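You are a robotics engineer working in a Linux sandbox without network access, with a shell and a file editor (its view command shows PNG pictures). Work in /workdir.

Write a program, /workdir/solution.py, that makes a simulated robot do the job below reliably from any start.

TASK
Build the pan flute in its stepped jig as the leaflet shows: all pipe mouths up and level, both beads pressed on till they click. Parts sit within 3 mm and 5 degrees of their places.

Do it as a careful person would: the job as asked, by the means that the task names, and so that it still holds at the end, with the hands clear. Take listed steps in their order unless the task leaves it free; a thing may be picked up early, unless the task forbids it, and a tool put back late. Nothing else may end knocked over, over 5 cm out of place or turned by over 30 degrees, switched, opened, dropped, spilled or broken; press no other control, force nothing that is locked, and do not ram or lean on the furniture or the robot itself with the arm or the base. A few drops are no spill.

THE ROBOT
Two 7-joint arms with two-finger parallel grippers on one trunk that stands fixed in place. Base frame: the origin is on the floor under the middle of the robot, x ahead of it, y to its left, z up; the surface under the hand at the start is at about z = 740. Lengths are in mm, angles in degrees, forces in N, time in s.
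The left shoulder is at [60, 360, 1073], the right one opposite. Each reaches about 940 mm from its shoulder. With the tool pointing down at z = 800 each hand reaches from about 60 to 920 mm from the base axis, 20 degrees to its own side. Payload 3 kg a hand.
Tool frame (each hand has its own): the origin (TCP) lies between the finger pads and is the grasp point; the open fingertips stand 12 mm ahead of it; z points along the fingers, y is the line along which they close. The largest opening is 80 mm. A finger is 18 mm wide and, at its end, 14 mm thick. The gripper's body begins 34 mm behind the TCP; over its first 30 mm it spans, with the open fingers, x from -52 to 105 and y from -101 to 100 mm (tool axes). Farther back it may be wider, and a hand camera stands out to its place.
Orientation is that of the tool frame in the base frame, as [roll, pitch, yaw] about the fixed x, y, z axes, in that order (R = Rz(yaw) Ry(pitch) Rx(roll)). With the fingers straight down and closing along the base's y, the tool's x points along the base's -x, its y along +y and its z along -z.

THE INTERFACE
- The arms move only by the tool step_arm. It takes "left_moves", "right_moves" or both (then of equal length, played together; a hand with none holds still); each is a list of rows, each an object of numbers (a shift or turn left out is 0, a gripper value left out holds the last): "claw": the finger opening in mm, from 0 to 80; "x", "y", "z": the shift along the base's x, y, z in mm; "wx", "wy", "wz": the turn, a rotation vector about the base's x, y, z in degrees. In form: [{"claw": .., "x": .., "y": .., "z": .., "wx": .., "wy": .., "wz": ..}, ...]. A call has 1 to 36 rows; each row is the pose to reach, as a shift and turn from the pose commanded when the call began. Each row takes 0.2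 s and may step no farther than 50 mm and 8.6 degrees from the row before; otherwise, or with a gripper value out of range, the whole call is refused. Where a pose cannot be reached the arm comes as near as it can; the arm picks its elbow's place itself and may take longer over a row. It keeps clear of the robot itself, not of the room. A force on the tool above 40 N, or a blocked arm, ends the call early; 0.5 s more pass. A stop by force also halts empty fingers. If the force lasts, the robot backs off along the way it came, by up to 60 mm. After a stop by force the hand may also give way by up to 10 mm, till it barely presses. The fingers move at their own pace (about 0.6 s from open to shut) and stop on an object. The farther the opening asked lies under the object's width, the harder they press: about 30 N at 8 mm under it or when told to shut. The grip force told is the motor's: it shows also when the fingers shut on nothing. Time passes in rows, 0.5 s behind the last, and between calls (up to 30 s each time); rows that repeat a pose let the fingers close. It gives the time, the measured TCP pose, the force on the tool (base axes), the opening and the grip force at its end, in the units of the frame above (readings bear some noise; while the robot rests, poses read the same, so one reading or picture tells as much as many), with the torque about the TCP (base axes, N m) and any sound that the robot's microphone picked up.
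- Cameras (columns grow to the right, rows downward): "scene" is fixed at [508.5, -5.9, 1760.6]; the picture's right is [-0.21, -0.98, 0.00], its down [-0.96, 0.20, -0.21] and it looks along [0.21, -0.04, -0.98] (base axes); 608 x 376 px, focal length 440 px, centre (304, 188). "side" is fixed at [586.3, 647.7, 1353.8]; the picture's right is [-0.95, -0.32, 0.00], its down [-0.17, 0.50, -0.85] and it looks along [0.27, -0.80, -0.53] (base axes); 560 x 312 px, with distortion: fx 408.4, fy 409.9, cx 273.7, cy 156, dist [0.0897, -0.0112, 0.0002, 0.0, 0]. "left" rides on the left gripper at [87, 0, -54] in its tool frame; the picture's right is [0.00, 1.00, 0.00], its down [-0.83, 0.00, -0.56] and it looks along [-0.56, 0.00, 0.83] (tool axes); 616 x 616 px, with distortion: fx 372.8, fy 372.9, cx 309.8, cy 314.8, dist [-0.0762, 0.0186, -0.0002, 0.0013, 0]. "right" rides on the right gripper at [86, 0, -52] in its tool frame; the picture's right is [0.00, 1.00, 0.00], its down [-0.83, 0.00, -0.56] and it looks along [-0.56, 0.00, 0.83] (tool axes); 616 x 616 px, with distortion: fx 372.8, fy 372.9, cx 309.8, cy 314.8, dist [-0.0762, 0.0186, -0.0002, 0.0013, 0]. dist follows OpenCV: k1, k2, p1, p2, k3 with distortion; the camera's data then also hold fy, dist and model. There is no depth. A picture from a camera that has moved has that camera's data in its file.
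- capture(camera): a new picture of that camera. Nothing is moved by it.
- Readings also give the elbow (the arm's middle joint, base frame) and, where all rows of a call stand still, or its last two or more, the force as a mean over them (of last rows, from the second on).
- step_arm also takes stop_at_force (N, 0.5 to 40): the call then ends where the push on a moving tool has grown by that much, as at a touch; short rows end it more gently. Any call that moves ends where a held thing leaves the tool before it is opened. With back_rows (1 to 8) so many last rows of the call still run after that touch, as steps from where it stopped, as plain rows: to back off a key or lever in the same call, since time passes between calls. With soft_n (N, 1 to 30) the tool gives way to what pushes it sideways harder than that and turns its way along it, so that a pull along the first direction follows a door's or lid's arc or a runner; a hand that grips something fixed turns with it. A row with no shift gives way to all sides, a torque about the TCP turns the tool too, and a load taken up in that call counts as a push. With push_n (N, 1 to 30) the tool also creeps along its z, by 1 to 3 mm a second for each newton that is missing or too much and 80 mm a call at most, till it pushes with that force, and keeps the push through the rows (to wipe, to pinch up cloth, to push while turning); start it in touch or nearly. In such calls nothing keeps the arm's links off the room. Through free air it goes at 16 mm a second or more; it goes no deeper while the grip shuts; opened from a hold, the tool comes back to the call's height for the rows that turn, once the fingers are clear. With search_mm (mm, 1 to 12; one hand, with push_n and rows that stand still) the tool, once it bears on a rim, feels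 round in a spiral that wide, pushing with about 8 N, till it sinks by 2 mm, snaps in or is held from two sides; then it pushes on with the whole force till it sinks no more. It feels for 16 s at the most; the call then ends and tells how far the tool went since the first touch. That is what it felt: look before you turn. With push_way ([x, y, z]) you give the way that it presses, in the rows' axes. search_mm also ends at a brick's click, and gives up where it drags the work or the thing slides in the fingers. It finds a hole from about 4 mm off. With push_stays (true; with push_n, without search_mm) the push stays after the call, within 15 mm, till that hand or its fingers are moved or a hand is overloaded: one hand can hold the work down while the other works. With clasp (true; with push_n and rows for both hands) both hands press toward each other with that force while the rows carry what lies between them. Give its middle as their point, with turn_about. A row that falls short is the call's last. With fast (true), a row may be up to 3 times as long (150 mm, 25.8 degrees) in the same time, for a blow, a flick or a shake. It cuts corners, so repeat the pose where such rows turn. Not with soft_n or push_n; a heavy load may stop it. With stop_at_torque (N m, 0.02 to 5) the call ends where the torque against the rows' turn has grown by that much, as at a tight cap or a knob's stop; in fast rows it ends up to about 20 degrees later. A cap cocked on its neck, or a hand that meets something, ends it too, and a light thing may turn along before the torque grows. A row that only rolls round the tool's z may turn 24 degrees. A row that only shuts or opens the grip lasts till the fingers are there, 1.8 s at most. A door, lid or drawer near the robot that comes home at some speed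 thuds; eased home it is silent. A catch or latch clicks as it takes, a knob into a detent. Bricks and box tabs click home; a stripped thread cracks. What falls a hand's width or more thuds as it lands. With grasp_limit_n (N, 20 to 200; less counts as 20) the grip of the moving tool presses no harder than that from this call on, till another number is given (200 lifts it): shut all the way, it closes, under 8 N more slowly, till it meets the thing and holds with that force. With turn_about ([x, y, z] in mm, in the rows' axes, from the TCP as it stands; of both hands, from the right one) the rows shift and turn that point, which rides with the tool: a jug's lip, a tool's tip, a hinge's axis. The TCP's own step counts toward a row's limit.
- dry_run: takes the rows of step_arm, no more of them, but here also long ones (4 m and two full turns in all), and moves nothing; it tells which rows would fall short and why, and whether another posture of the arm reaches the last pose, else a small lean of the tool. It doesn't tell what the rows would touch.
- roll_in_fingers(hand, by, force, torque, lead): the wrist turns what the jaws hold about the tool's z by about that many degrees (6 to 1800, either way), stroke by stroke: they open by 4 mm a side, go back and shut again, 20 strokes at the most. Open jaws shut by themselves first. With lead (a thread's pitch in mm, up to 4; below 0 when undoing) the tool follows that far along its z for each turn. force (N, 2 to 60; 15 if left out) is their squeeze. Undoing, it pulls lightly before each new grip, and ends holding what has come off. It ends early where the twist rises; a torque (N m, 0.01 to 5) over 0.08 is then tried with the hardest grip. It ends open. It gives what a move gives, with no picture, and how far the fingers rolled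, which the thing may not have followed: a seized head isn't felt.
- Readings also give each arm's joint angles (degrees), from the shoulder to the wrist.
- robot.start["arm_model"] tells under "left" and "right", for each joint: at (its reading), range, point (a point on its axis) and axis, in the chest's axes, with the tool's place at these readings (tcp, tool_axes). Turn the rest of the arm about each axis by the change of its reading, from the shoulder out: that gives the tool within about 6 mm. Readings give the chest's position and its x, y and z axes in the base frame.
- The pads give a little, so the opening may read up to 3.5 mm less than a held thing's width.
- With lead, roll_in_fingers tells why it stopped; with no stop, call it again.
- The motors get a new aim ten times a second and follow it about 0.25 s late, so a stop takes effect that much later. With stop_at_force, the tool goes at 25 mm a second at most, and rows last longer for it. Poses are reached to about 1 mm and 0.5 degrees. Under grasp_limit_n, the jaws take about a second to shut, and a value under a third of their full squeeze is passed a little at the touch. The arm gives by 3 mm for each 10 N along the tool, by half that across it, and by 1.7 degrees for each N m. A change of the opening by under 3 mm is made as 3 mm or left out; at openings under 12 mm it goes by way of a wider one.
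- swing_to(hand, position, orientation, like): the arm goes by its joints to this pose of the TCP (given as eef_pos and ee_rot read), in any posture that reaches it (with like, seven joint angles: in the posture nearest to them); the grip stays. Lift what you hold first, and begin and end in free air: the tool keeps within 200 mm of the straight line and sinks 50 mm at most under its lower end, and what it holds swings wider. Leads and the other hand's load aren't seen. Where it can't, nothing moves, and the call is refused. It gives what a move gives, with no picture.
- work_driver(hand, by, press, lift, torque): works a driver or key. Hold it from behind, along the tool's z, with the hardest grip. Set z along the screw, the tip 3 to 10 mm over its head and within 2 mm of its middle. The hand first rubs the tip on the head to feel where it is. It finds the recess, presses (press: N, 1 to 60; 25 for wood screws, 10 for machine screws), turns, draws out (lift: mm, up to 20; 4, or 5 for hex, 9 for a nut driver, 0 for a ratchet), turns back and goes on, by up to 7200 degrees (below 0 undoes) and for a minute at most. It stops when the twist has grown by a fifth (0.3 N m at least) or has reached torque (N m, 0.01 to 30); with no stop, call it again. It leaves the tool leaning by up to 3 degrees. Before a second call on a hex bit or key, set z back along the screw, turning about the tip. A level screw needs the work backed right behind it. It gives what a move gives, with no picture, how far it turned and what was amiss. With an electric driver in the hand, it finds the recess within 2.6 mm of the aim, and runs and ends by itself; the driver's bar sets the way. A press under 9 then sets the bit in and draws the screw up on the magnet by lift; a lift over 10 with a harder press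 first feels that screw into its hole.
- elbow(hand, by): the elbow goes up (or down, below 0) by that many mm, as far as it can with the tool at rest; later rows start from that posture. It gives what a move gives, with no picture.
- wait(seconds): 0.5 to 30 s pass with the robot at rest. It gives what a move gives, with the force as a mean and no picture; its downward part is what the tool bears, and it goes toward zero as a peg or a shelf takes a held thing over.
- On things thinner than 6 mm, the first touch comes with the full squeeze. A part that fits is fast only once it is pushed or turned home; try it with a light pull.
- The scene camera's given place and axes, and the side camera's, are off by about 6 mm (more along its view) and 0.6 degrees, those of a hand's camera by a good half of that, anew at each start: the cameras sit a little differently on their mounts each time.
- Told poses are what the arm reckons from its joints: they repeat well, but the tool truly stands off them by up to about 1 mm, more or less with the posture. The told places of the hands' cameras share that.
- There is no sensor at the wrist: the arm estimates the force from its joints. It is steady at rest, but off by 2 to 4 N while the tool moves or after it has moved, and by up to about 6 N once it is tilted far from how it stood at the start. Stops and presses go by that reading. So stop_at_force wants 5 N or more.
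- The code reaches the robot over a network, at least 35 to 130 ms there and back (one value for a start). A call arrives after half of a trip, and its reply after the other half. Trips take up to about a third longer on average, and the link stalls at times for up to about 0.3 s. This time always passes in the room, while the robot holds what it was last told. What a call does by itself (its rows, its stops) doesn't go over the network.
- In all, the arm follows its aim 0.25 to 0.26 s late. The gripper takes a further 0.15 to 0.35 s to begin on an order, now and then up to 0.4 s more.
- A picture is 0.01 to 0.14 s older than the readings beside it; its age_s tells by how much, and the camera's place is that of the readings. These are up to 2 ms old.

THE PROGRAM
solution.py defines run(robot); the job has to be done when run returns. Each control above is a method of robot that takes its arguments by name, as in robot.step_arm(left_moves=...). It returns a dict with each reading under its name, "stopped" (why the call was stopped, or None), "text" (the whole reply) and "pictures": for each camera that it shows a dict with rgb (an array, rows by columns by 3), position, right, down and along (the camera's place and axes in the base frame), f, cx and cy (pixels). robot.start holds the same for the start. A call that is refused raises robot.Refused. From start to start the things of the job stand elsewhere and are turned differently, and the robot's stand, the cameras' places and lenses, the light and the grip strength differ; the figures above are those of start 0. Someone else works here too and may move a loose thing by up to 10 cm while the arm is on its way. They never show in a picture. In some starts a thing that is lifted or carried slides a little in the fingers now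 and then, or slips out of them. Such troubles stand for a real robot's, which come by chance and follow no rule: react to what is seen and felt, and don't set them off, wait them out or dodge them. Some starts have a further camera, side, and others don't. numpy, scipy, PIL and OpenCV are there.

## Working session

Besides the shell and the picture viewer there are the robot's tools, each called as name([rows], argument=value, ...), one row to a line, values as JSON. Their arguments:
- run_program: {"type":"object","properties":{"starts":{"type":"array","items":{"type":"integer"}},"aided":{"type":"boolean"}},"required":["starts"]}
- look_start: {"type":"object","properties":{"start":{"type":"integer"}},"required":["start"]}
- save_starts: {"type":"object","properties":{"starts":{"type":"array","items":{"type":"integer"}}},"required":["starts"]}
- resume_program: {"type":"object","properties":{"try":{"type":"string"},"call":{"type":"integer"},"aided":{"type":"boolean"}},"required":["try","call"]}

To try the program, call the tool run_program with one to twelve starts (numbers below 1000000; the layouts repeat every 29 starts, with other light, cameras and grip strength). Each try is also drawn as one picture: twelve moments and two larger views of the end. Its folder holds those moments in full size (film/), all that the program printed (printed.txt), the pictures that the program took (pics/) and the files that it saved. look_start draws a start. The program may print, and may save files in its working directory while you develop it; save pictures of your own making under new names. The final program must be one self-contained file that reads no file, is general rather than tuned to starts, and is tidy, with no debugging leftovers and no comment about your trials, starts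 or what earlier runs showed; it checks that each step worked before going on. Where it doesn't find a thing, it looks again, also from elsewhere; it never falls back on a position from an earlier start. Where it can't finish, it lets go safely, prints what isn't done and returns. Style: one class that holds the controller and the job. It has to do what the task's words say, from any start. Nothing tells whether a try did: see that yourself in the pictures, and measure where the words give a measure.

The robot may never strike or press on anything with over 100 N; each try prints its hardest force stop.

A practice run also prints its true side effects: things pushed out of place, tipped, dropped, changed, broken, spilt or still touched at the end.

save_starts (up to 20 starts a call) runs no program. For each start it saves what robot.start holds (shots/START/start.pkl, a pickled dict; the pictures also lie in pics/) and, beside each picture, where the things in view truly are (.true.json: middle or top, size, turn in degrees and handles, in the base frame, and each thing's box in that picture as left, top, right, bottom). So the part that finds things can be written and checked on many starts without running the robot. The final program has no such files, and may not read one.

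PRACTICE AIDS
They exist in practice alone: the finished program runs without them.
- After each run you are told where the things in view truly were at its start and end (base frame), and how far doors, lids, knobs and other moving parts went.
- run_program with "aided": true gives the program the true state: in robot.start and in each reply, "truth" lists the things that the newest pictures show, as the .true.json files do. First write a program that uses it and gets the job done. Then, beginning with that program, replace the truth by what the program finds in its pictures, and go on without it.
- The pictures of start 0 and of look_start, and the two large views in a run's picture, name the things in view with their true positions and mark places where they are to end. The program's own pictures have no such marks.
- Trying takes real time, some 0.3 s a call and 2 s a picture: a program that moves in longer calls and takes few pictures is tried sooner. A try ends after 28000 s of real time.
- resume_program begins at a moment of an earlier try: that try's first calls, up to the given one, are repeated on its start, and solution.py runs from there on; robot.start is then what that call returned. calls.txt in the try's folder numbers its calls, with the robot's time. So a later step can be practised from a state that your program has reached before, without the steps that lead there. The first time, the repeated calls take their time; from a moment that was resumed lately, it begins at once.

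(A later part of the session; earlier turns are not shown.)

```bash
cd /workdir; sed -n 181,232p runs/010_start9/log.txt | cut -c1-230; cat dev/t_reach.py; cat dev/tl.py
```

```text
[   80] pick red pipe namespace(cost=np.float64(2.2110964444059955), arm=namespace
[   80] use right
[   80] travel right [784.5  97.1 919. ] 30
[   84]   play r n=19 claw=30  t=64.6 at [784.4  96.7 919.1] err [-0.1 -0.4  0.1  0.1 -0.2 -0.2] F [1.7, -0.4, 2.7] gap 29.6 0.1 q [ 25  56  11  66 -18  29  12]  
[   85]   look #12
[   85] confirm red pipe #12
[   85]     fit red pipe [12] sup 0.91 n 116 at [783.8  98.4 744.2] 0.0 d [-0.48  1.28 -0.77  0.09  0.15  0.  ] 0.0s
[   85] confirm -> True 0.0s
[   85]   play r n=1 claw=None  t=65.5 at [784.7  98.8 908.3] err [ 0.5  0.5  0.1 -0.2  0.3 -0.2] F [2.5, -1.8, 4.2] gap 29.6 0.0 q [ 25  57  11  65 -18  30  12]  
[   87]   play r n=10 claw=None {'stop_at_force': 8} t=68.1 at [783.9  97.9 863. ] err [-0.3 -0.4 -0.2  0.1  0.1  0.2] F [1.3, -1.9, 5.0] gap 29.6 0.1 q [ 25  62  11  64 -18  26  12]  
[   88]   look #13
[   88] confirm red pipe #13 1.0
[   88]     fit red pipe [13] sup 0.74 n 95 at [783.7  98.4 744.4] 0.0 d [-0.04 -0.07  0.18  0.01  0.02 -0.  ] 0.0s
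[   88] confirm -> True 0.0s
[   90]   play r n=3 claw=0  t=69.8 at [783.9  97.8 863. ] err [ 0.  -0.1  0.   0.4 -0.3  0. ] F [1.5, -1.7, 4.5] gap 15.7 27.1 q [ 25  62  11  64 -18  25  12]  
[   92]   play r n=5 claw=None  t=71.4 at [784.1  97.2 917.8] err [ 0.2 -0.6 -0.2 -0.4  0.2 -0.1] F [1.0, -0.2, 0.2] gap 15.7 26.9 q [ 25  56  12  66 -17  30  11]  
[   93]   look #14
[   93] inspect right #14
[   93]     fit red pipe [14] sup 0.86 n 108 at [785.1  98.9 799.4] -0.1 d [-0.23  0.25 -0.13 -0.27 -1.09  0.15] 0.0s
[   93]     fit red pipe [14] sup 0.83 n 108 at [785.2  98.9 799.4] -0.1 d [ 0.11  0.23 -0.29 -0.27 -1.3   0.16] 0.0s
[   93] seat right
[   93] travel right [796.3 -23.1 973.5]
[   99]   play r n=19 claw=None  t=76.1 at [796.5 -22.6 974.1] err [ 0.2  0.5  0.6  0.4 -0.3  0.2] F [0.4, -2.7, 2.8] gap 15.7 27.0 q [ -1  48  32  78  -5  36 -39]  
[  100]   look #15
[  100] inspect right #15
[  100]     fit red pipe [15] sup 0.89 n 108 at [796.2 -20.8 855.8] 30.1 d [-0.13  0.01 -0.08 -0.15  0.08  0.08] 0.0s
[  101]     fit red pipe [15] sup 0.89 n 108 at [796.2 -20.8 855.8] 30.1 d [-0.18  0.01 -0.03 -0.15  0.11  0.08] 0.0s
[  101] sight_jig #15
[  101]     fit whole [15] sup 0.81 n 216 at [762.8 -84.5 739.4] -90.0 d [-0.32 -0.59  0.31 -0.01  0.09  0.09] 0.0s
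[  101] sight_jig -> True 0.0s
[  103]   play r n=4 claw=None  t=77.7 at [763.5 -22.7 973.2] err [ 0.2  0.  -0.6 -0.1  0.2 -0. ] F [2.3, -0.7, 1.0] gap 15.7 27.2 q [ -3  42  33  88  -4  32 -38]  
[  103]   look #16
[  103] inspect right #16
[  103]     fit red pipe [16] sup 0.88 n 108 at [762.6 -22.  854.9] 30.0 d [-0.05  0.08  0.04  0.05  0.13 -0.03] 0.0s
[  103]     fit red pipe [16] sup 0.89 n 108 at [762.6 -22.1 854.9] 30.0 d [-0.16  0.1   0.09  0.06  0.2  -0.04] 0.0s
[  103] sight_jig #16
[  103]     fit whole [16] sup 0.83 n 221 at [763.4 -84.3 739. ] -90.0 d [-0.21  0.57 -0.4   0.04  0.01 -0.02] 0.0s
[  103] sight_jig -> True 0.0s
[  105]   play r n=1 claw=None  t=78.6 at [763.1 -22.9 969.7] err [-0.8 -0.3  0.2  0.1 -0.   0. ] F [0.5, -0.1, 0.7] gap 15.7 26.8 q [ -3  42  33  89  -4  31 -39]  
[  112]   play r n=25 claw=None {'stop_at_force': 9} t=84.2 at [764.5 -21.7 877.9] err [ 0.6  0.9  4.4 -0.1 -0.   0.1] F [-1.2, -0.8, 7.7] gap 15.7 26.9 q [ -1  51  30  88  -6  24 -40]  
[  113]   look #17
[  116]   play r n=3 claw=23  t=86.1 at [764.5 -21.7 877.9] err [ 0.   0.   0.   0.   0.  -0.1] F [-0.3, -1.1, 1.4] gap 22.9 0.0 q [ -1  51  30  88  -6  24 -40]  
[  117]   play r n=5 claw=None  t=87.7 at [763.6 -22.2 928.3] err [-0.9 -0.5 -4.6  0.   0.1  0. ] F [2.0, 0.9, -0.2] gap 22.9 0.1 q [ -2  46  32  89  -5  28 -39]  
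[  117]   look #18
[  117] sight_jig #18
[  118]     fit whole [18] sup 0.80 n 281 at [763.2 -83.8 738.5] -89.9 d [-0.31 -0.33 -0.42  0.07  0.08  0.15] 0.0s
[  118] sight_jig -> True 0.0s
[  118] confirm red pipe #18
[  118]     fit red pipe [18] sup 0.85 n 94 at [762.8 -20.6 758.9] 30.0 d [-1.18  0.66 -0.69 -0.03 -0.02 -0.  ] 0.0s
[  118] confirm -> True 0.0s
[  118] plan orange pipe [763.1 -42.  773.7] 81.0
[  118] plan -> namespace(cost=np.float64(0.6112040154805315), arm=namespace 0.0s
import sys;sys.path.insert(0,'dev')
from flute import *; from tl import *; import time
J,PB,UB,BD,RK,LF=jig_shape(),bar_shape(1),bar_shape(0),bead_shape(),rack_shape(),leaflet_shape()
found=pickle.load(open('dev/found.pkl','rb'))
def P(c,a,z=740): return shift(c[0],c[1],z)@turn('z',a)
def low(t): return 12*np.cos(np.radians(t))+9*abs(np.sin(np.radians(t)))
def plan(arms,cls,syms,src,dst,rises,g0,g1,obs,own):
    best=(np.inf,None)
    for arm in arms:
      for c,(G,gc) in cls.items():
        if gc>=best[0]: continue
        if gap_to(own,place(G,hand_skin(g0)[1]))<4: continue
        a=np.array([src@S@G for S in syms]); ca,ka=cheapest(arm,a,np.zeros(len(a)),g0,obs,best[0]-gc)
        if ka is None: continue
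        if dst is None: best=(gc+ca,(arm.name,c,round(heading(a[ka]@turn('y',180)))));continue
        b=np.array([shift(z=r)@dst@S@G for r in rises for S in syms]); cb,kb=cheapest(arm,b,np.repeat(np.array(rises)*.4,len(syms)),g1,obs,best[0]-gc-ca)
        if kb is None: continue
        best=(gc+ca+cb,(arm.name[0],c,rises[kb//len(syms)]))
    return f'{best[0]:.1f}{best[1]}'.replace(' ','').replace("'",'')
def layout(s):
    th=truth(s); pipes={int(t['size'][2]):P(t['centre'],0,745) for t in th if t['name']=='flute pipe'}
    yaw=[t['yaw'] for t in th if t['name']=='flute pipe'][0]
    rack=P(pipes[135][:2,3],yaw)@shift(-22,-75,0); jig=rack@shift(205,55,0); rack=rack@turn('z',90)
    lf=[t for t in th if t['name']=='leaflet']
    leaf=P(lf[0]['centre'],lf[0]['yaw']) if lf else [T for sc,T in found[s]['leaf'] if abs(place(inverse(jig),T[:3,3])[0])<220][0]
    return th,pipes,rack,jig,leaf
if __name__=='__main__':
  for s in map(int,sys.argv[1:]):
    t0=time.time(); st=start(s); arms=[make_arm(st,h) for h in('left','right')]
    th,pipes,rack,jig,leaf=layout(s)
    g=lambda n:[P(t['centre'],t['yaw']) for t in th if n in t['name']]
    parts=[[PB,g('pegged')[0],jig@shift(z=92)]]+[[pipe_shape(L,'red'),pipes[L],jig@shift(x,0,155-L)] for L,x in zip(PIPE_LENGTHS,HOLES)]+[[UB,g('upper')[0],jig@shift(z=120)]]+[[BD,b,jig@shift(x,0,134)] for b,x in zip(g('bead'),PEGS)]
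    o=[]
    for k,(sh,src,dst) in enumerate(parts):
        obs=moved(J.solids,jig)+moved(RK.solids,rack)+moved(LF.solids,leaf)+[x for j,p in enumerate(parts) if j!=k for x in moved(p[0].solids,p[2] if j<k else p[1])]
        tilts=sorted((0,-10,-20,-30,-40,-48,10,20,30),key=abs)
        if k in(0,8):
            cls={(t,x):(shift(x,0,low(t)+2)@tool_axes(0,t),abs(t)/15+(x/35)**2) for t in tilts for x in(0,-25,25,-50,50)}
            o.append(plan(arms,cls,[np.eye(4),turn('z',180)],src,dst,(0,4) if k==0 else (0,6,12),44,35,obs,sh.solids))
        elif k<8:
            L=PIPE_LENGTHS[k-1]; cls={(t,d):(shift(0,0,L-d)@tool_axes(0,t),abs(t)/15+(10-d)/4) for t in tilts for d in(10,3)}
            o.append(plan(arms,cls,[turn('z',a) for a in range(0,360,15)],src,dst,(0,4,9),30,23,obs,sh.solids))
        else:
            cls={t:(shift(0,0,low(t)+2)@tool_axes(0,t),abs(t)/15) for t in tilts}
            sy=[turn('z',a) for a in range(0,360,15)]
            r=plan(arms,cls,sy,src,dst,(0,),34,26,obs,sh.solids)
            o.append(r if 'inf' not in r else 'pick:'+plan(arms,cls,sy,src,None,(0,),34,26,obs,sh.solids))
    print(s,jig[:2,3].round(),place(inverse(jig),leaf[:3,3])[:2].round(),'B',o[0],o[8],'P',*o[1:8],'b',*o[9:],round(time.time()-t0),flush=True)
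import json,glob,pickle,sys,numpy as np
def truth(s):
    th={}
    for f in glob.glob(f'/workdir/shots/{s}/pics/*.true.json'):
        for t in json.load(open(f))['things']:
            th[(t['name'],tuple(t.get('centre',[])))]=t
    return list(th.values())
def start(s): return pickle.load(open(f'/workdir/shots/{s}/start.pkl','rb'))
```

```bash
cd /workdir; cat dev/x_drift.py; cat runs/009_start9/printed.txt | cut -c1-200 | head -50; grep "play" runs/010_start9/log.txt | sed -n '8,75p' | sed -E 's/\[ *[0-9]+\] +play//; s/q \[.*\]//' | cut -c1-170
```

```text
def _build(self):
    self.find_jig(); arm=self.arms[1]
    mid=place(self.jig.pose,(0,0,50))
    for yaw,tilt,d in CALIBRATION_VIEWS[:4]:
        self.aim(arm,mid,d,self.bearing(arm,mid)+yaw,tilt,[self.jig])
        for k in range(3):
            v=self.look(arm); log('   told',v.told[:3,3].round(2),'tool',self.pose(arm)[:3,3],self.readings['right_ee_rot'], 'fk',(chain(arm,np.array([self.readings['right_joint angles']]))[2][0,:3,3]-self.pose(arm)[:3,3]).round(1))
            self.readings=self.robot.wait(seconds=0.5 if k==0 else 2)
FluteBuilder.build=_build
Traceback (most recent call last):
  File "/workdir/dev/hook.py", line 57, in run
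    try: b.build()
         ~~~~~~~^^
  File "/workdir/dev/hook.py", line 49, in w
    try: r=_m(self,*a,**k)
           ~~^^^^^^^^^^^^^
  File "solution.py", line 1028, in build
    self.pick(part, plan)
    ~~~~~~~~~^^^^^^^^^^^^
  File "/workdir/dev/hook.py", line 49, in w
    try: r=_m(self,*a,**k)
           ~~^^^^^^^^^^^^^
  File "solution.py", line 977, in pick
    raise RuntimeError(f'the {part.name} is not where it was')
RuntimeError: the pegged bar is not where it was
real 46 clock 39.4
 r n=22 claw=42  t=39.1 at [ 692.5 -251.2  810.4] err [-0.5  0.8 -0.1  0.3 -0.  -0.2] F [0.9, 0.9, 3.1] gap 42.0 0.0   
 r n=1 claw=None  t=40.1 at [ 694.2 -252.8  800. ] err [ 0.4 -1.4  0.5  0.   0.2  0.4] F [0.1, 1.7, 2.7] gap 42.0 0.1   
 r n=10 claw=None {'stop_at_force': 8} t=42.7 at [ 693.9 -250.2  754.3] err [ 0.1  1.2 -0.2 -0.2 -0.1  0.1] F [1.6, -1.1, 1.8] gap 42.0 0.0   
 r n=3 claw=0  t=44.4 at [ 693.8 -250.5  754.1] err [-0.1 -0.3 -0.2  0.   0.  -0.4] F [1.5, -1.1, 0.4] gap 27.8 27.1   
 r n=5 claw=None  t=46.0 at [ 693.4 -250.9  808.8] err [-0.4 -0.4 -0.3 -0.   0.1 -0. ] F [1.2, 0.7, 1.0] gap 27.8 26.5   
 r n=24 claw=None  t=51.7 at [ 796.6 -106.7  862.8] err [ 0.5  0.3  0.3  0.3 -0.   0.2] F [1.1, -0.9, 1.1] gap 27.8 27.0   
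 r n=4 claw=None  t=53.3 at [ 764.2 -106.4  862.3] err [-0.1 -0.1 -0.2 -0.2  0.1  0. ] F [1.3, 2.2, 2.6] gap 27.8 27.1   
 r n=1 claw=None  t=54.2 at [ 764.5 -106.6  858.1] err [ 0.3  0.3  0.2  0.4 -0.1 -0. ] F [0.5, 1.0, 3.5] gap 27.8 27.0   
 r n=5 claw=None {'stop_at_force': 9} t=55.8 at [ 764.  -107.   846.3] err [-0.2 -0.1  4.4 -0.  -0.1 -0.1] F [0.3, 2.1, 10.5] gap 27.8 26.7   
 r n=3 claw=35  t=58.1 at [ 764.  -107.   846.3] err [0. 0. 0. 0. 0. 0.] F [1.7, 1.1, 4.1] gap 34.8 0.1   
 r n=5 claw=None  t=59.7 at [ 763.5 -106.8  897. ] err [-0.5  0.2 -4.3 -0.4  0.2  0. ] F [1.4, 0.9, 1.0] gap 34.8 0.1   
 r n=19 claw=30  t=64.6 at [784.4  96.7 919.1] err [-0.1 -0.4  0.1  0.1 -0.2 -0.2] F [1.7, -0.4, 2.7] gap 29.6 0.1   
 r n=1 claw=None  t=65.5 at [784.7  98.8 908.3] err [ 0.5  0.5  0.1 -0.2  0.3 -0.2] F [2.5, -1.8, 4.2] gap 29.6 0.0   
 r n=10 claw=None {'stop_at_force': 8} t=68.1 at [783.9  97.9 863. ] err [-0.3 -0.4 -0.2  0.1  0.1  0.2] F [1.3, -1.9, 5.0] gap 29.6 0.1   
 r n=3 claw=0  t=69.8 at [783.9  97.8 863. ] err [ 0.  -0.1  0.   0.4 -0.3  0. ] F [1.5, -1.7, 4.5] gap 15.7 27.1   
 r n=5 claw=None  t=71.4 at [784.1  97.2 917.8] err [ 0.2 -0.6 -0.2 -0.4  0.2 -0.1] F [1.0, -0.2, 0.2] gap 15.7 26.9   
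 r n=19 claw=None  t=76.1 at [796.5 -22.6 974.1] err [ 0.2  0.5  0.6  0.4 -0.3  0.2] F [0.4, -2.7, 2.8] gap 15.7 27.0   
 r n=4 claw=None  t=77.7 at [763.5 -22.7 973.2] err [ 0.2  0.  -0.6 -0.1  0.2 -0. ] F [2.3, -0.7, 1.0] gap 15.7 27.2   
 r n=1 claw=None  t=78.6 at [763.1 -22.9 969.7] err [-0.8 -0.3  0.2  0.1 -0.   0. ] F [0.5, -0.1, 0.7] gap 15.7 26.8   
 r n=25 claw=None {'stop_at_force': 9} t=84.2 at [764.5 -21.7 877.9] err [ 0.6  0.9  4.4 -0.1 -0.   0.1] F [-1.2, -0.8, 7.7] gap 15.7 26.9   
 r n=3 claw=23  t=86.1 at [764.5 -21.7 877.9] err [ 0.   0.   0.   0.   0.  -0.1] F [-0.3, -1.1, 1.4] gap 22.9 0.0   
 r n=5 claw=None  t=87.7 at [763.6 -22.2 928.3] err [-0.9 -0.5 -4.6  0.   0.1  0. ] F [2.0, 0.9, -0.2] gap 22.9 0.1   
 r n=16 claw=30  t=91.8 at [635.3  97.9 904.4] err [ 0.4  0.1  0.3  0.  -0.  -0.2] F [-0.5, 0.4, 2.6] gap 29.9 0.1   
 r n=1 claw=None  t=92.7 at [634.2  97.1 895.1] err [ 0.4  0.4  0.6  0.1 -0.1 -0.2] F [1.0, 0.5, 3.2] gap 29.9 0.0   
 r n=10 claw=None {'stop_at_force': 8} t=95.3 at [633.8  96.5 849. ] err [-0.  -0.2 -0.5 -0.   0.   0.3] F [0.5, 0.4, 3.1] gap 29.9 0.0   
 r n=3 claw=0  t=97.0 at [633.8  96.4 849.1] err [ 0.  -0.1  0.1  0.   0.   0. ] F [0.6, 0.4, 3.1] gap 15.9 26.7   
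 r n=5 claw=None  t=98.6 at [633.4  95.6 903.7] err [-0.4 -0.8 -0.4  0.   0.   0. ] F [1.0, 0.9, -0.1] gap 15.9 27.0   
 r n=9 claw=None  t=101.2 at [730.7 -46.5 960.9] err [ 0.1  0.2  0.1 -0.5  0.1  0.2] F [2.3, 2.1, 2.5] gap 15.9 27.5   
 r n=4 claw=None  t=102.8 at [762.5 -46.4 959. ] err [ 0.1  0.2 -1.   0.1 -0.1 -0.3] F [0.3, -0.5, 1.0] gap 15.9 26.8   
 r n=1 claw=None  t=103.7 at [762.9 -45.6 956.7] err [-0.2  0.2  0.8  0.3 -0.2 -0.1] F [1.0, -0.7, 3.0] gap 15.9 27.0   
 r n=21 claw=None {'stop_at_force': 9} t=108.5 at [763.6 -45.4 879. ] err [0.5 0.4 4.1 0.1 0.  0.4] F [1.7, 1.0, 10.3] gap 15.9 27.2   
 r n=3 claw=23  t=110.4 at [763.6 -45.2 879. ] err [ 0.   0.2  0.  -0.1  0.  -0. ] F [1.6, 0.8, 4.0] gap 22.9 0.1   
 r n=5 claw=None  t=112.0 at [763.1 -45.9 930. ] err [-0.5 -0.7 -4.   0.   0.   0. ] F [0.1, 1.3, 1.9] gap 22.9 0.2   
 r n=27 claw=30  t=118.8 at [759.8 141.  891.3] err [ 0.2  0.1  0.2 -0.1  0.  -0.4] F [1.8, -0.7, 3.4] gap 29.9 0.1   
 r n=1 claw=None  t=119.7 at [759.7 142.  881.1] err [-0.5  0.5 -0.2  0.2 -0.3  0.1] F [0.1, -0.2, 0.9] gap 29.9 0.0   
 r n=9 claw=None {'stop_at_force': 8} t=122.1 at [760.4 141.1 836.6] err [ 0.2 -0.4  0.3 -0.2  0.   0.1] F [1.5, -1.2, 1.9] gap 29.9 0.0   
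 r n=3 claw=0  t=123.8 at [760.5 141.  836.5] err [ 0.1 -0.1 -0.1  0.   0.   0. ] F [2.2, -0.7, 1.7] gap 15.9 27.3   
 r n=5 claw=None  t=125.4 at [760.6 140.4 890.9] err [ 0.1 -0.6 -0.6 -0.   0.1  0. ] F [2.2, -1.6, 1.1] gap 15.9 27.3   
 r n=53 claw=None  t=137.5 at [731.4 -64.7 945.7] err [-0.1  0.1 -0.5 -0.   0.2 -0.2] F [-1.2, -0.5, 3.5] gap 15.9 26.6   
 r n=4 claw=None  t=139.1 at [764.2 -66.3 945.5] err [ 0.3 -0.6  0.4  0.1 -0.1  0.1] F [-0.8, -1.1, 0.5] gap 15.9 26.9   
 r n=1 claw=None  t=140.1 at [764.4 -66.1 940.7] err [ 0.3  0.2 -0.2  0.1 -0.2  0.1] F [-0.3, -1.2, 2.1] gap 15.9 27.1   
 r n=17 claw=None {'stop_at_force': 9} t=144.3 at [764.1 -65.2 879.6] err [ 0.   1.1  6.7 -0.2  0.1 -0.4] F [2.0, -0.8, 3.1] gap 15.9 27.3   {'stopped in row 17 (right ha
 r n=3 claw=23  t=145.9 at [763.7 -66.3 879.6] err [-0.4 -1.1  0.   0.   0.   0. ] F [1.4, 0.7, 2.6] gap 22.9 0.1   
 r n=5 claw=None  t=147.5 at [763.9 -66.4 934.9] err [ 0.2 -0.1  0.3 -0.1  0.   0. ] F [1.1, 0.9, 0.5] gap 22.9 0.1   
 r n=33 claw=30  t=155.2 at [660.5 141.6 883.9] err [ 0.4  0.2 -0.5 -0.3 -0.   0.3] F [1.5, -0.8, 2.5] gap 29.9 0.1   
 r n=1 claw=None  t=156.1 at [658.7 140.9 874.4] err [-0.1  0.   0.   0.1 -0.3 -0.2] F [1.0, 0.3, 3.0] gap 29.9 0.0   
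 r n=10 claw=None {'stop_at_force': 8} t=158.7 at [658.6 140.8 829.3] err [-0.2 -0.1 -0.1 -0.   0.3 -0.2] F [-0.1, 0.3, 3.6] gap 29.9 0.0   
 r n=3 claw=0  t=160.4 at [658.6 140.7 829.2] err [ 0.  -0.1 -0.1 -0.1  0.   0.3] F [-0.4, -0.3, 3.2] gap 15.9 27.3   
 r n=5 claw=None  t=162.0 at [658.9 140.7 883.8] err [ 0.3  0.  -0.4 -0.   0.1 -0. ] F [2.1, -1.5, 1.1] gap 15.9 27.1   
 r n=22 claw=None  t=167.2 at [731.3 -89.4 943.3] err [-0.7  0.   0.9 -0.  -0.1  0.2] F [1.7, 1.2, 3.3] gap 15.9 26.8   
 r n=4 claw=None  t=168.8 at [763.2 -89.  940.3] err [-0.2  0.3 -1.  -0.1 -0.2 -0.1] F [0.3, 2.4, 1.9] gap 15.9 26.8   
 r n=1 claw=None  t=169.8 at [763.3 -89.2 938.3] err [ 0.6  0.1  0.6  0.1  0.2 -0.2] F [1.1, 1.9, 1.9] gap 15.9 26.9   
 r n=16 claw=None {'stop_at_force': 9} t=171.4 at [763.4 -89.1 930.1] err [ 0.7  0.2 53.4  0.   0.3 -0.2] F [1.2, 1.1, 0.9] gap 15.9 26.6   {'stopped in row 5 (right hand
 r n=3 claw=23  t=173.1 at [763.4 -88.9 930.1] err [0.  0.2 0.  0.  0.  0. ] F [1.0, 0.9, 0.4] gap 22.9 0.1   
 r n=5 claw=None  t=174.7 at [763.1 -89.4 985. ] err [-0.3 -0.5 -0.1  0.1 -0.   0. ] F [1.9, 2.4, 1.1] gap 22.9 0.1   
 r n=22 claw=30  t=181.9 at [734.6  97.  887.1] err [ 0.  -0.3  0.2  0.2  0.1  0. ] F [0.4, 1.2, 3.2] gap 29.9 0.0   
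 r n=1 claw=None  t=182.9 at [735.   97.8 877. ] err [ 0.3  0.6  0.  -0.4 -0.2  0. ] F [2.1, -0.4, 1.7] gap 29.9 0.1   
 r n=10 claw=None {'stop_at_force': 8} t=185.5 at [734.7  96.7 832.3] err [ 0.  -0.5  0.3 -0.1  0.2  0. ] F [2.4, -0.6, 2.1] gap 29.9 0.1   
 r n=3 claw=0  t=187.2 at [734.3  96.8 832. ] err [-0.4  0.1 -0.3  0.2 -0.2 -0. ] F [2.6, -0.7, 2.8] gap 15.1 27.2   
 r n=5 claw=None  t=188.8 at [734.3  97.2 886.8] err [ 0.   0.4 -0.2  0.1  0.  -0. ] F [2.3, 0.9, 2.3] gap 15.1 26.5   
 r n=50 claw=None  t=200.5 at [ 731.9 -106.9  939. ] err [ 0.3  0.  -0.1 -0.1  0.1 -0.4] F [1.3, 0.6, 4.0] gap 15.1 27.6   
 r n=4 claw=None  t=202.1 at [ 763.4 -107.3  939.3] err [-0.8  0.2  0.3 -0.2  0.1 -0.2] F [-0.6, -1.5, 0.8] gap 15.1 27.4   
 r n=1 claw=None  t=203.1 at [ 764.5 -107.8  935.2] err [ 0.4 -0.1  0.5  0.1 -0.   0. ] F [-1.6, -2.0, 0.9] gap 15.1 27.0   
 r n=13 claw=None {'stop_at_force': 9} t=206.3 at [ 764.4 -107.5  891.8] err [ 0.3  0.2  8.1  0.1 -0.   0. ] F [-0.8, -0.3, 3.1] gap 15.1 26.8   {'stopped in row 13 (righ
 r n=3 claw=23  t=208.0 at [ 764.4 -107.5  891.8] err [0. 0. 0. 0. 0. 0.] F [-1.0, -0.2, 3.1] gap 23.2 0.1   
 r n=5 claw=None  t=209.6 at [ 763.8 -107.   946.8] err [-0.6  0.5  0.   0.   0.   0. ] F [-0.4, -2.2, 0.0] gap 23.2 0.1   
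 r n=28 claw=30  t=216.9 at [684.9  96.6 864.1] err [ 0.2 -0.8 -0.1 -0.1  0.  -0.1] F [1.1, 0.6, 2.8] gap 30.2 0.0   
 r n=1 claw=None  t=217.8 at [684.7  98.2 854.2] err [ 0.7  0.2  0.9 -0.1 -0.  -0.1] F [0.2, -0.7, 4.1] gap 30.2 0.1   
```

```bash
cd /workdir; cat > solution.py <<'E'
import numpy as np
from scipy.spatial.transform import Rotation as R
def run(robot):
    r=robot.start; cmd=np.array(r['right_eef_pos']); R0=R.from_euler('xyz',r['right_ee_rot'],degrees=True)
    f=open('x.txt','w')
    def mv(d,n=1,tag='',**o):
        nonlocal cmd,r
        d=np.array(d,float)
        r=robot.step_arm(right_moves=[dict(zip('xyz',(d*(k+1)/n).tolist())) for k in range(n)],**o); cmd=cmd+d
        e=np.array(r['right_eef_pos'])-cmd; w=(R.from_euler('xyz',r['right_ee_rot'],degrees=True)*R0.inv()).as_rotvec(degrees=True)
        print(tag,d,n,o or '',e.round(1),w.round(2),r['right_wrist_force'],file=f)
    mv((150,100,-60),6)
    for rep in range(3):
        for k in range(4): mv((0,0,-10),2,'down')
        for k in range(2): mv((0,0,20),2,'up')
    for k in range(3): mv((0,0,-10),3,'down',stop_at_force=15)
    for k in range(4): mv((0,0,0),2,'still')
    for k in range(4): mv((0,.5,0),1,'tiny')
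    for k in range(4): mv((0,-.5,0),1,'tiny')
    for k in range(3): mv((0,0,-1),1,'tiny')
    for k in range(3): mv((0,10,0),1,'y')
    for k in range(3): mv((0,-10,0),1,'y')
E
```

```text
(no output)
```

run_program(starts=[9])

```text
start 9: the program ran to its end; ended at 40 s after 43 calls; force stops 0; side effects: none; picture: runs/011_start9/film.png
truly, at the start (base frame, mm): pegged flute bar middle [716.0, -251.0, 767.0], turned -177.0 degrees; upper flute bar middle [769.0, -332.0, 747.0], turned 10.0 degrees; flute pipe middle [785.0, 98.0, 812.0], turned -90.0 degrees; flute pipe middle [635.0, 98.0, 805.0], turned -90.0 degrees; flute pipe middle [760.0, 142.0, 798.0], turned -90.0 degrees; flute pipe middle [660.0, 142.0, 795.0], turned -90.0 degrees; flute pipe middle [735.0, 98.0, 790.0], turned -90.0 degrees; flute pipe middle [685.0, 98.0, 785.0], turned -90.0 degrees; flute pipe middle [710.0, 142.0, 780.0], turned -90.0 degrees; locking bead middle [652.0, -18.0, 749.0], turned 108.0 degrees; locking bead middle [655.0, -64.0, 749.0], turned 93.0 degrees; teal gift box left front ear middle [613.0, 336.0, 741.0], turned to -0.0 degrees (shut 90.0, open 0.0); teal gift box inner wall middle [715.0, 278.0, 741.0], turned to -0.0 degrees (shut 90.0, open 0.0); teal gift box wall top middle [715.0, 307.0, 741.0], turned to -0.0 degrees (shut 90.0, open 0.0); teal gift box left side middle [613.0, 433.0, 741.0], turned to -0.0 degrees (shut 90.0, open 0.0); teal gift box front wall middle [715.0, 336.0, 741.0], turned to -0.0 degrees (shut 90.0, open 0.0)
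truly, at the end (base frame, mm): pegged flute bar middle [716.0, -251.0, 767.0], turned -177.0 degrees; upper flute bar middle [769.0, -332.0, 747.0], turned 10.0 degrees; flute pipe middle [785.0, 98.0, 812.0], turned -90.0 degrees; flute pipe middle [635.0, 98.0, 805.0], turned -90.0 degrees; flute pipe middle [760.0, 142.0, 798.0], turned -90.0 degrees; flute pipe middle [660.0, 142.0, 795.0], turned -90.0 degrees; flute pipe middle [735.0, 98.0, 790.0], turned -90.0 degrees; flute pipe middle [685.0, 98.0, 785.0], turned -90.0 degrees; flute pipe middle [710.0, 142.0, 780.0], turned -90.0 degrees; locking bead middle [652.0, -18.0, 749.0], turned 108.0 degrees; locking bead middle [655.0, -64.0, 749.0], turned 93.0 degrees; teal gift box left front ear middle [613.0, 336.0, 741.0], turned to -0.0 degrees (shut 90.0, open 0.0); teal gift box inner wall middle [715.0, 278.0, 741.0], turned to -0.0 degrees (shut 90.0, open 0.0); teal gift box wall top middle [715.0, 307.0, 741.0], turned to -0.0 degrees (shut 90.0, open 0.0); teal gift box left side middle [613.0, 433.0, 741.0], turned to -0.0 degrees (shut 90.0, open 0.0); teal gift box front wall middle [715.0, 336.0, 741.0], turned to -0.0 degrees (shut 90.0, open 0.0)
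truly, parts that move: teal gift box left front ear turns from 90 (shut) to 0 (open) degrees: -0 at the start, -0 to -0 on the way, -0 at the end; teal gift box inner wall turns from 90 (shut) to 0 (open) degrees: -0 at the start, -0 to -0 on the way, -0 at the end; teal gift box wall top turns from 90 (shut) to 0 (open) degrees: -0 at the start, -0 to -0 on the way, -0 at the end; teal gift box left side turns from 90 (shut) to 0 (open) degrees: -0 at the start, -0 to -0 on the way, -0 at the end; teal gift box front wall turns from 90 (shut) to 0 (open) degrees: -0 at the start, -0 to -0 on the way, -0 at the end
```

```bash
cd /workdir; cat runs/011_start9/x.txt
```

```text
 [150. 100. -60.] 6  [0.3 0.  0.5] [-0.1  0.1  0. ] [1.8, 0.0, 2.2]
down [  0.   0. -10.] 2  [ 0.1 -0.2 -0.1] [-0.1  0.1  0. ] [0.1, 0.9, 3.7]
down [  0.   0. -10.] 2  [0.1 0.  0.1] [-0.1  0.1  0. ] [1.0, -0.6, 3.3]
down [  0.   0. -10.] 2  [ 0.2 -0.2  0. ] [-0.1 -0.   0. ] [0.1, -0.2, 5.3]
down [  0.   0. -10.] 2  [0.1 0.  0. ] [-0.1  0.1  0. ] [0.8, -0.1, 3.9]
up [ 0.  0. 20.] 2  [ 0.1 -0.2 -0.1] [-0.1 -0.   0. ] [0.2, 1.4, 2.0]
up [ 0.  0. 20.] 2  [ 0.3 -0.3  0.7] [0. 0. 0.] [1.5, 0.4, 2.0]
down [  0.   0. -10.] 2  [ 0.1 -0.1 -0.3] [-0.1  0.1  0. ] [0.6, 1.1, 1.1]
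down [  0.   0. -10.] 2  [ 0.1 -0.1 -0.1] [-0.1  0.1  0. ] [-1.0, 1.2, 1.4]
down [  0.   0. -10.] 2  [ 0.3 -0.1  0.1] [-0.1 -0.   0. ] [0.3, 0.0, 5.1]
down [  0.   0. -10.] 2  [0.  0.1 0.1] [-0.1  0.1  0. ] [0.9, -1.7, 5.3]
up [ 0.  0. 20.] 2  [ 0.1 -0.2  0.1] [-0.1 -0.   0. ] [1.9, -0.2, 1.3]
up [ 0.  0. 20.] 2  [ 0.3 -0.2  0.2] [0. 0. 0.] [-0.3, 2.4, 0.2]
down [  0.   0. -10.] 2  [ 0.2  0.  -0.1] [-0.1  0.1  0. ] [0.3, 0.6, 4.8]
down [  0.   0. -10.] 2  [ 0.1 -0.1 -0.3] [-0.1  0.1  0. ] [-0.6, 2.2, 2.5]
down [  0.   0. -10.] 2  [0.4 0.3 0.3] [-0.1 -0.   0. ] [0.8, 0.4, 2.6]
down [  0.   0. -10.] 2  [0.1 0.2 0.2] [-0.1  0.1  0. ] [1.2, 0.8, 2.5]
up [ 0.  0. 20.] 2  [0.3 0.1 0.1] [-0.1 -0.   0. ] [-0.3, 2.0, 2.2]
up [ 0.  0. 20.] 2  [ 0.3 -0.1  0.1] [0. 0. 0.] [-0.3, -1.4, 0.5]
down [  0.   0. -10.] 3 {'stop_at_force': 15} [ 0.1 -0.2 -0.2] [-0.1  0.1  0. ] [0.4, -0.9, 3.6]
down [  0.   0. -10.] 3 {'stop_at_force': 15} [ 0.1  0.  -0.1] [-0.1  0.1  0. ] [0.1, 2.0, 4.0]
down [  0.   0. -10.] 3 {'stop_at_force': 15} [0.4 0.  0.2] [-0.1 -0.   0. ] [1.4, 1.2, 2.2]
still [0. 0. 0.] 2  [ 0.3  0.  -0.1] [-0.1 -0.   0. ] [1.5, 1.2, 2.1]
still [0. 0. 0.] 2  [ 0.3  0.  -0.1] [-0.1 -0.   0. ] [1.4, 1.2, 2.1]
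still [0. 0. 0.] 2  [ 0.4  0.  -0.1] [-0.1 -0.   0. ] [1.3, 1.2, 2.1]
still [0. 0. 0.] 2  [ 0.4  0.  -0.1] [-0.1 -0.   0. ] [1.5, 1.2, 2.1]
tiny [0.  0.5 0. ] 1  [ 0.3 -0.5 -0.1] [-0.1 -0.   0. ] [1.5, 1.2, 2.1]
tiny [0.  0.5 0. ] 1  [0.  0.5 0.1] [-0.1 -0.   0. ] [1.7, -0.4, 1.3]
tiny [0.  0.5 0. ] 1  [ 0.  -0.1  0. ] [-0.1 -0.   0. ] [1.8, -0.5, 1.2]
tiny [0.  0.5 0. ] 1  [ 0.  -0.6  0. ] [-0.1 -0.   0. ] [1.7, -0.4, 1.2]
tiny [ 0.  -0.5  0. ] 1  [ 0.  -0.1  0. ] [-0.1 -0.   0. ] [1.6, -0.5, 1.2]
tiny [ 0.  -0.5  0. ] 1  [0.  0.4 0. ] [-0.1 -0.   0. ] [1.7, -0.3, 1.3]
tiny [ 0.  -0.5  0. ] 1  [ 0.4 -0.5 -0.1] [-0.1 -0.   0. ] [1.1, 0.1, 1.5]
tiny [ 0.  -0.5  0. ] 1  [0.4 0.  0. ] [-0.1 -0.   0. ] [1.0, 0.1, 1.4]
tiny [ 0.  0. -1.] 1  [0.4 0.2 0. ] [-0.1 -0.   0. ] [0.7, -0.7, 2.3]
tiny [ 0.  0. -1.] 1  [ 0.2  0.  -0.1] [-0.1 -0.   0. ] [1.0, 0.1, 2.5]
tiny [ 0.  0. -1.] 1  [ 0.5  0.1 -0.1] [-0.1 -0.   0. ] [0.9, -0.3, 3.0]
y [ 0. 10.  0.] 1  [ 0.5 -0.6  0.1] [-0.1  0.  -0.1] [-0.1, -0.7, 2.7]
y [ 0. 10.  0.] 1  [0.4 0.2 0.4] [-0.1  0.  -0.1] [0.2, 0.7, 0.3]
y [ 0. 10.  0.] 1  [-0.2 -0.6  0.1] [-0.1  0.  -0.1] [1.3, -0.7, 1.4]
y [  0. -10.   0.] 1  [-0.1  0.7 -0.3] [0. 0. 0.] [1.1, 2.0, 2.7]
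y [  0. -10.   0.] 1  [ 0.4  0.2 -0.5] [0. 0. 0.] [0.0, 1.5, 3.2]
y [  0. -10.   0.] 1  [-0.2  0.6 -0.4] [ 0.   0.1 -0. ] [-0.1, 1.5, 2.3]
```

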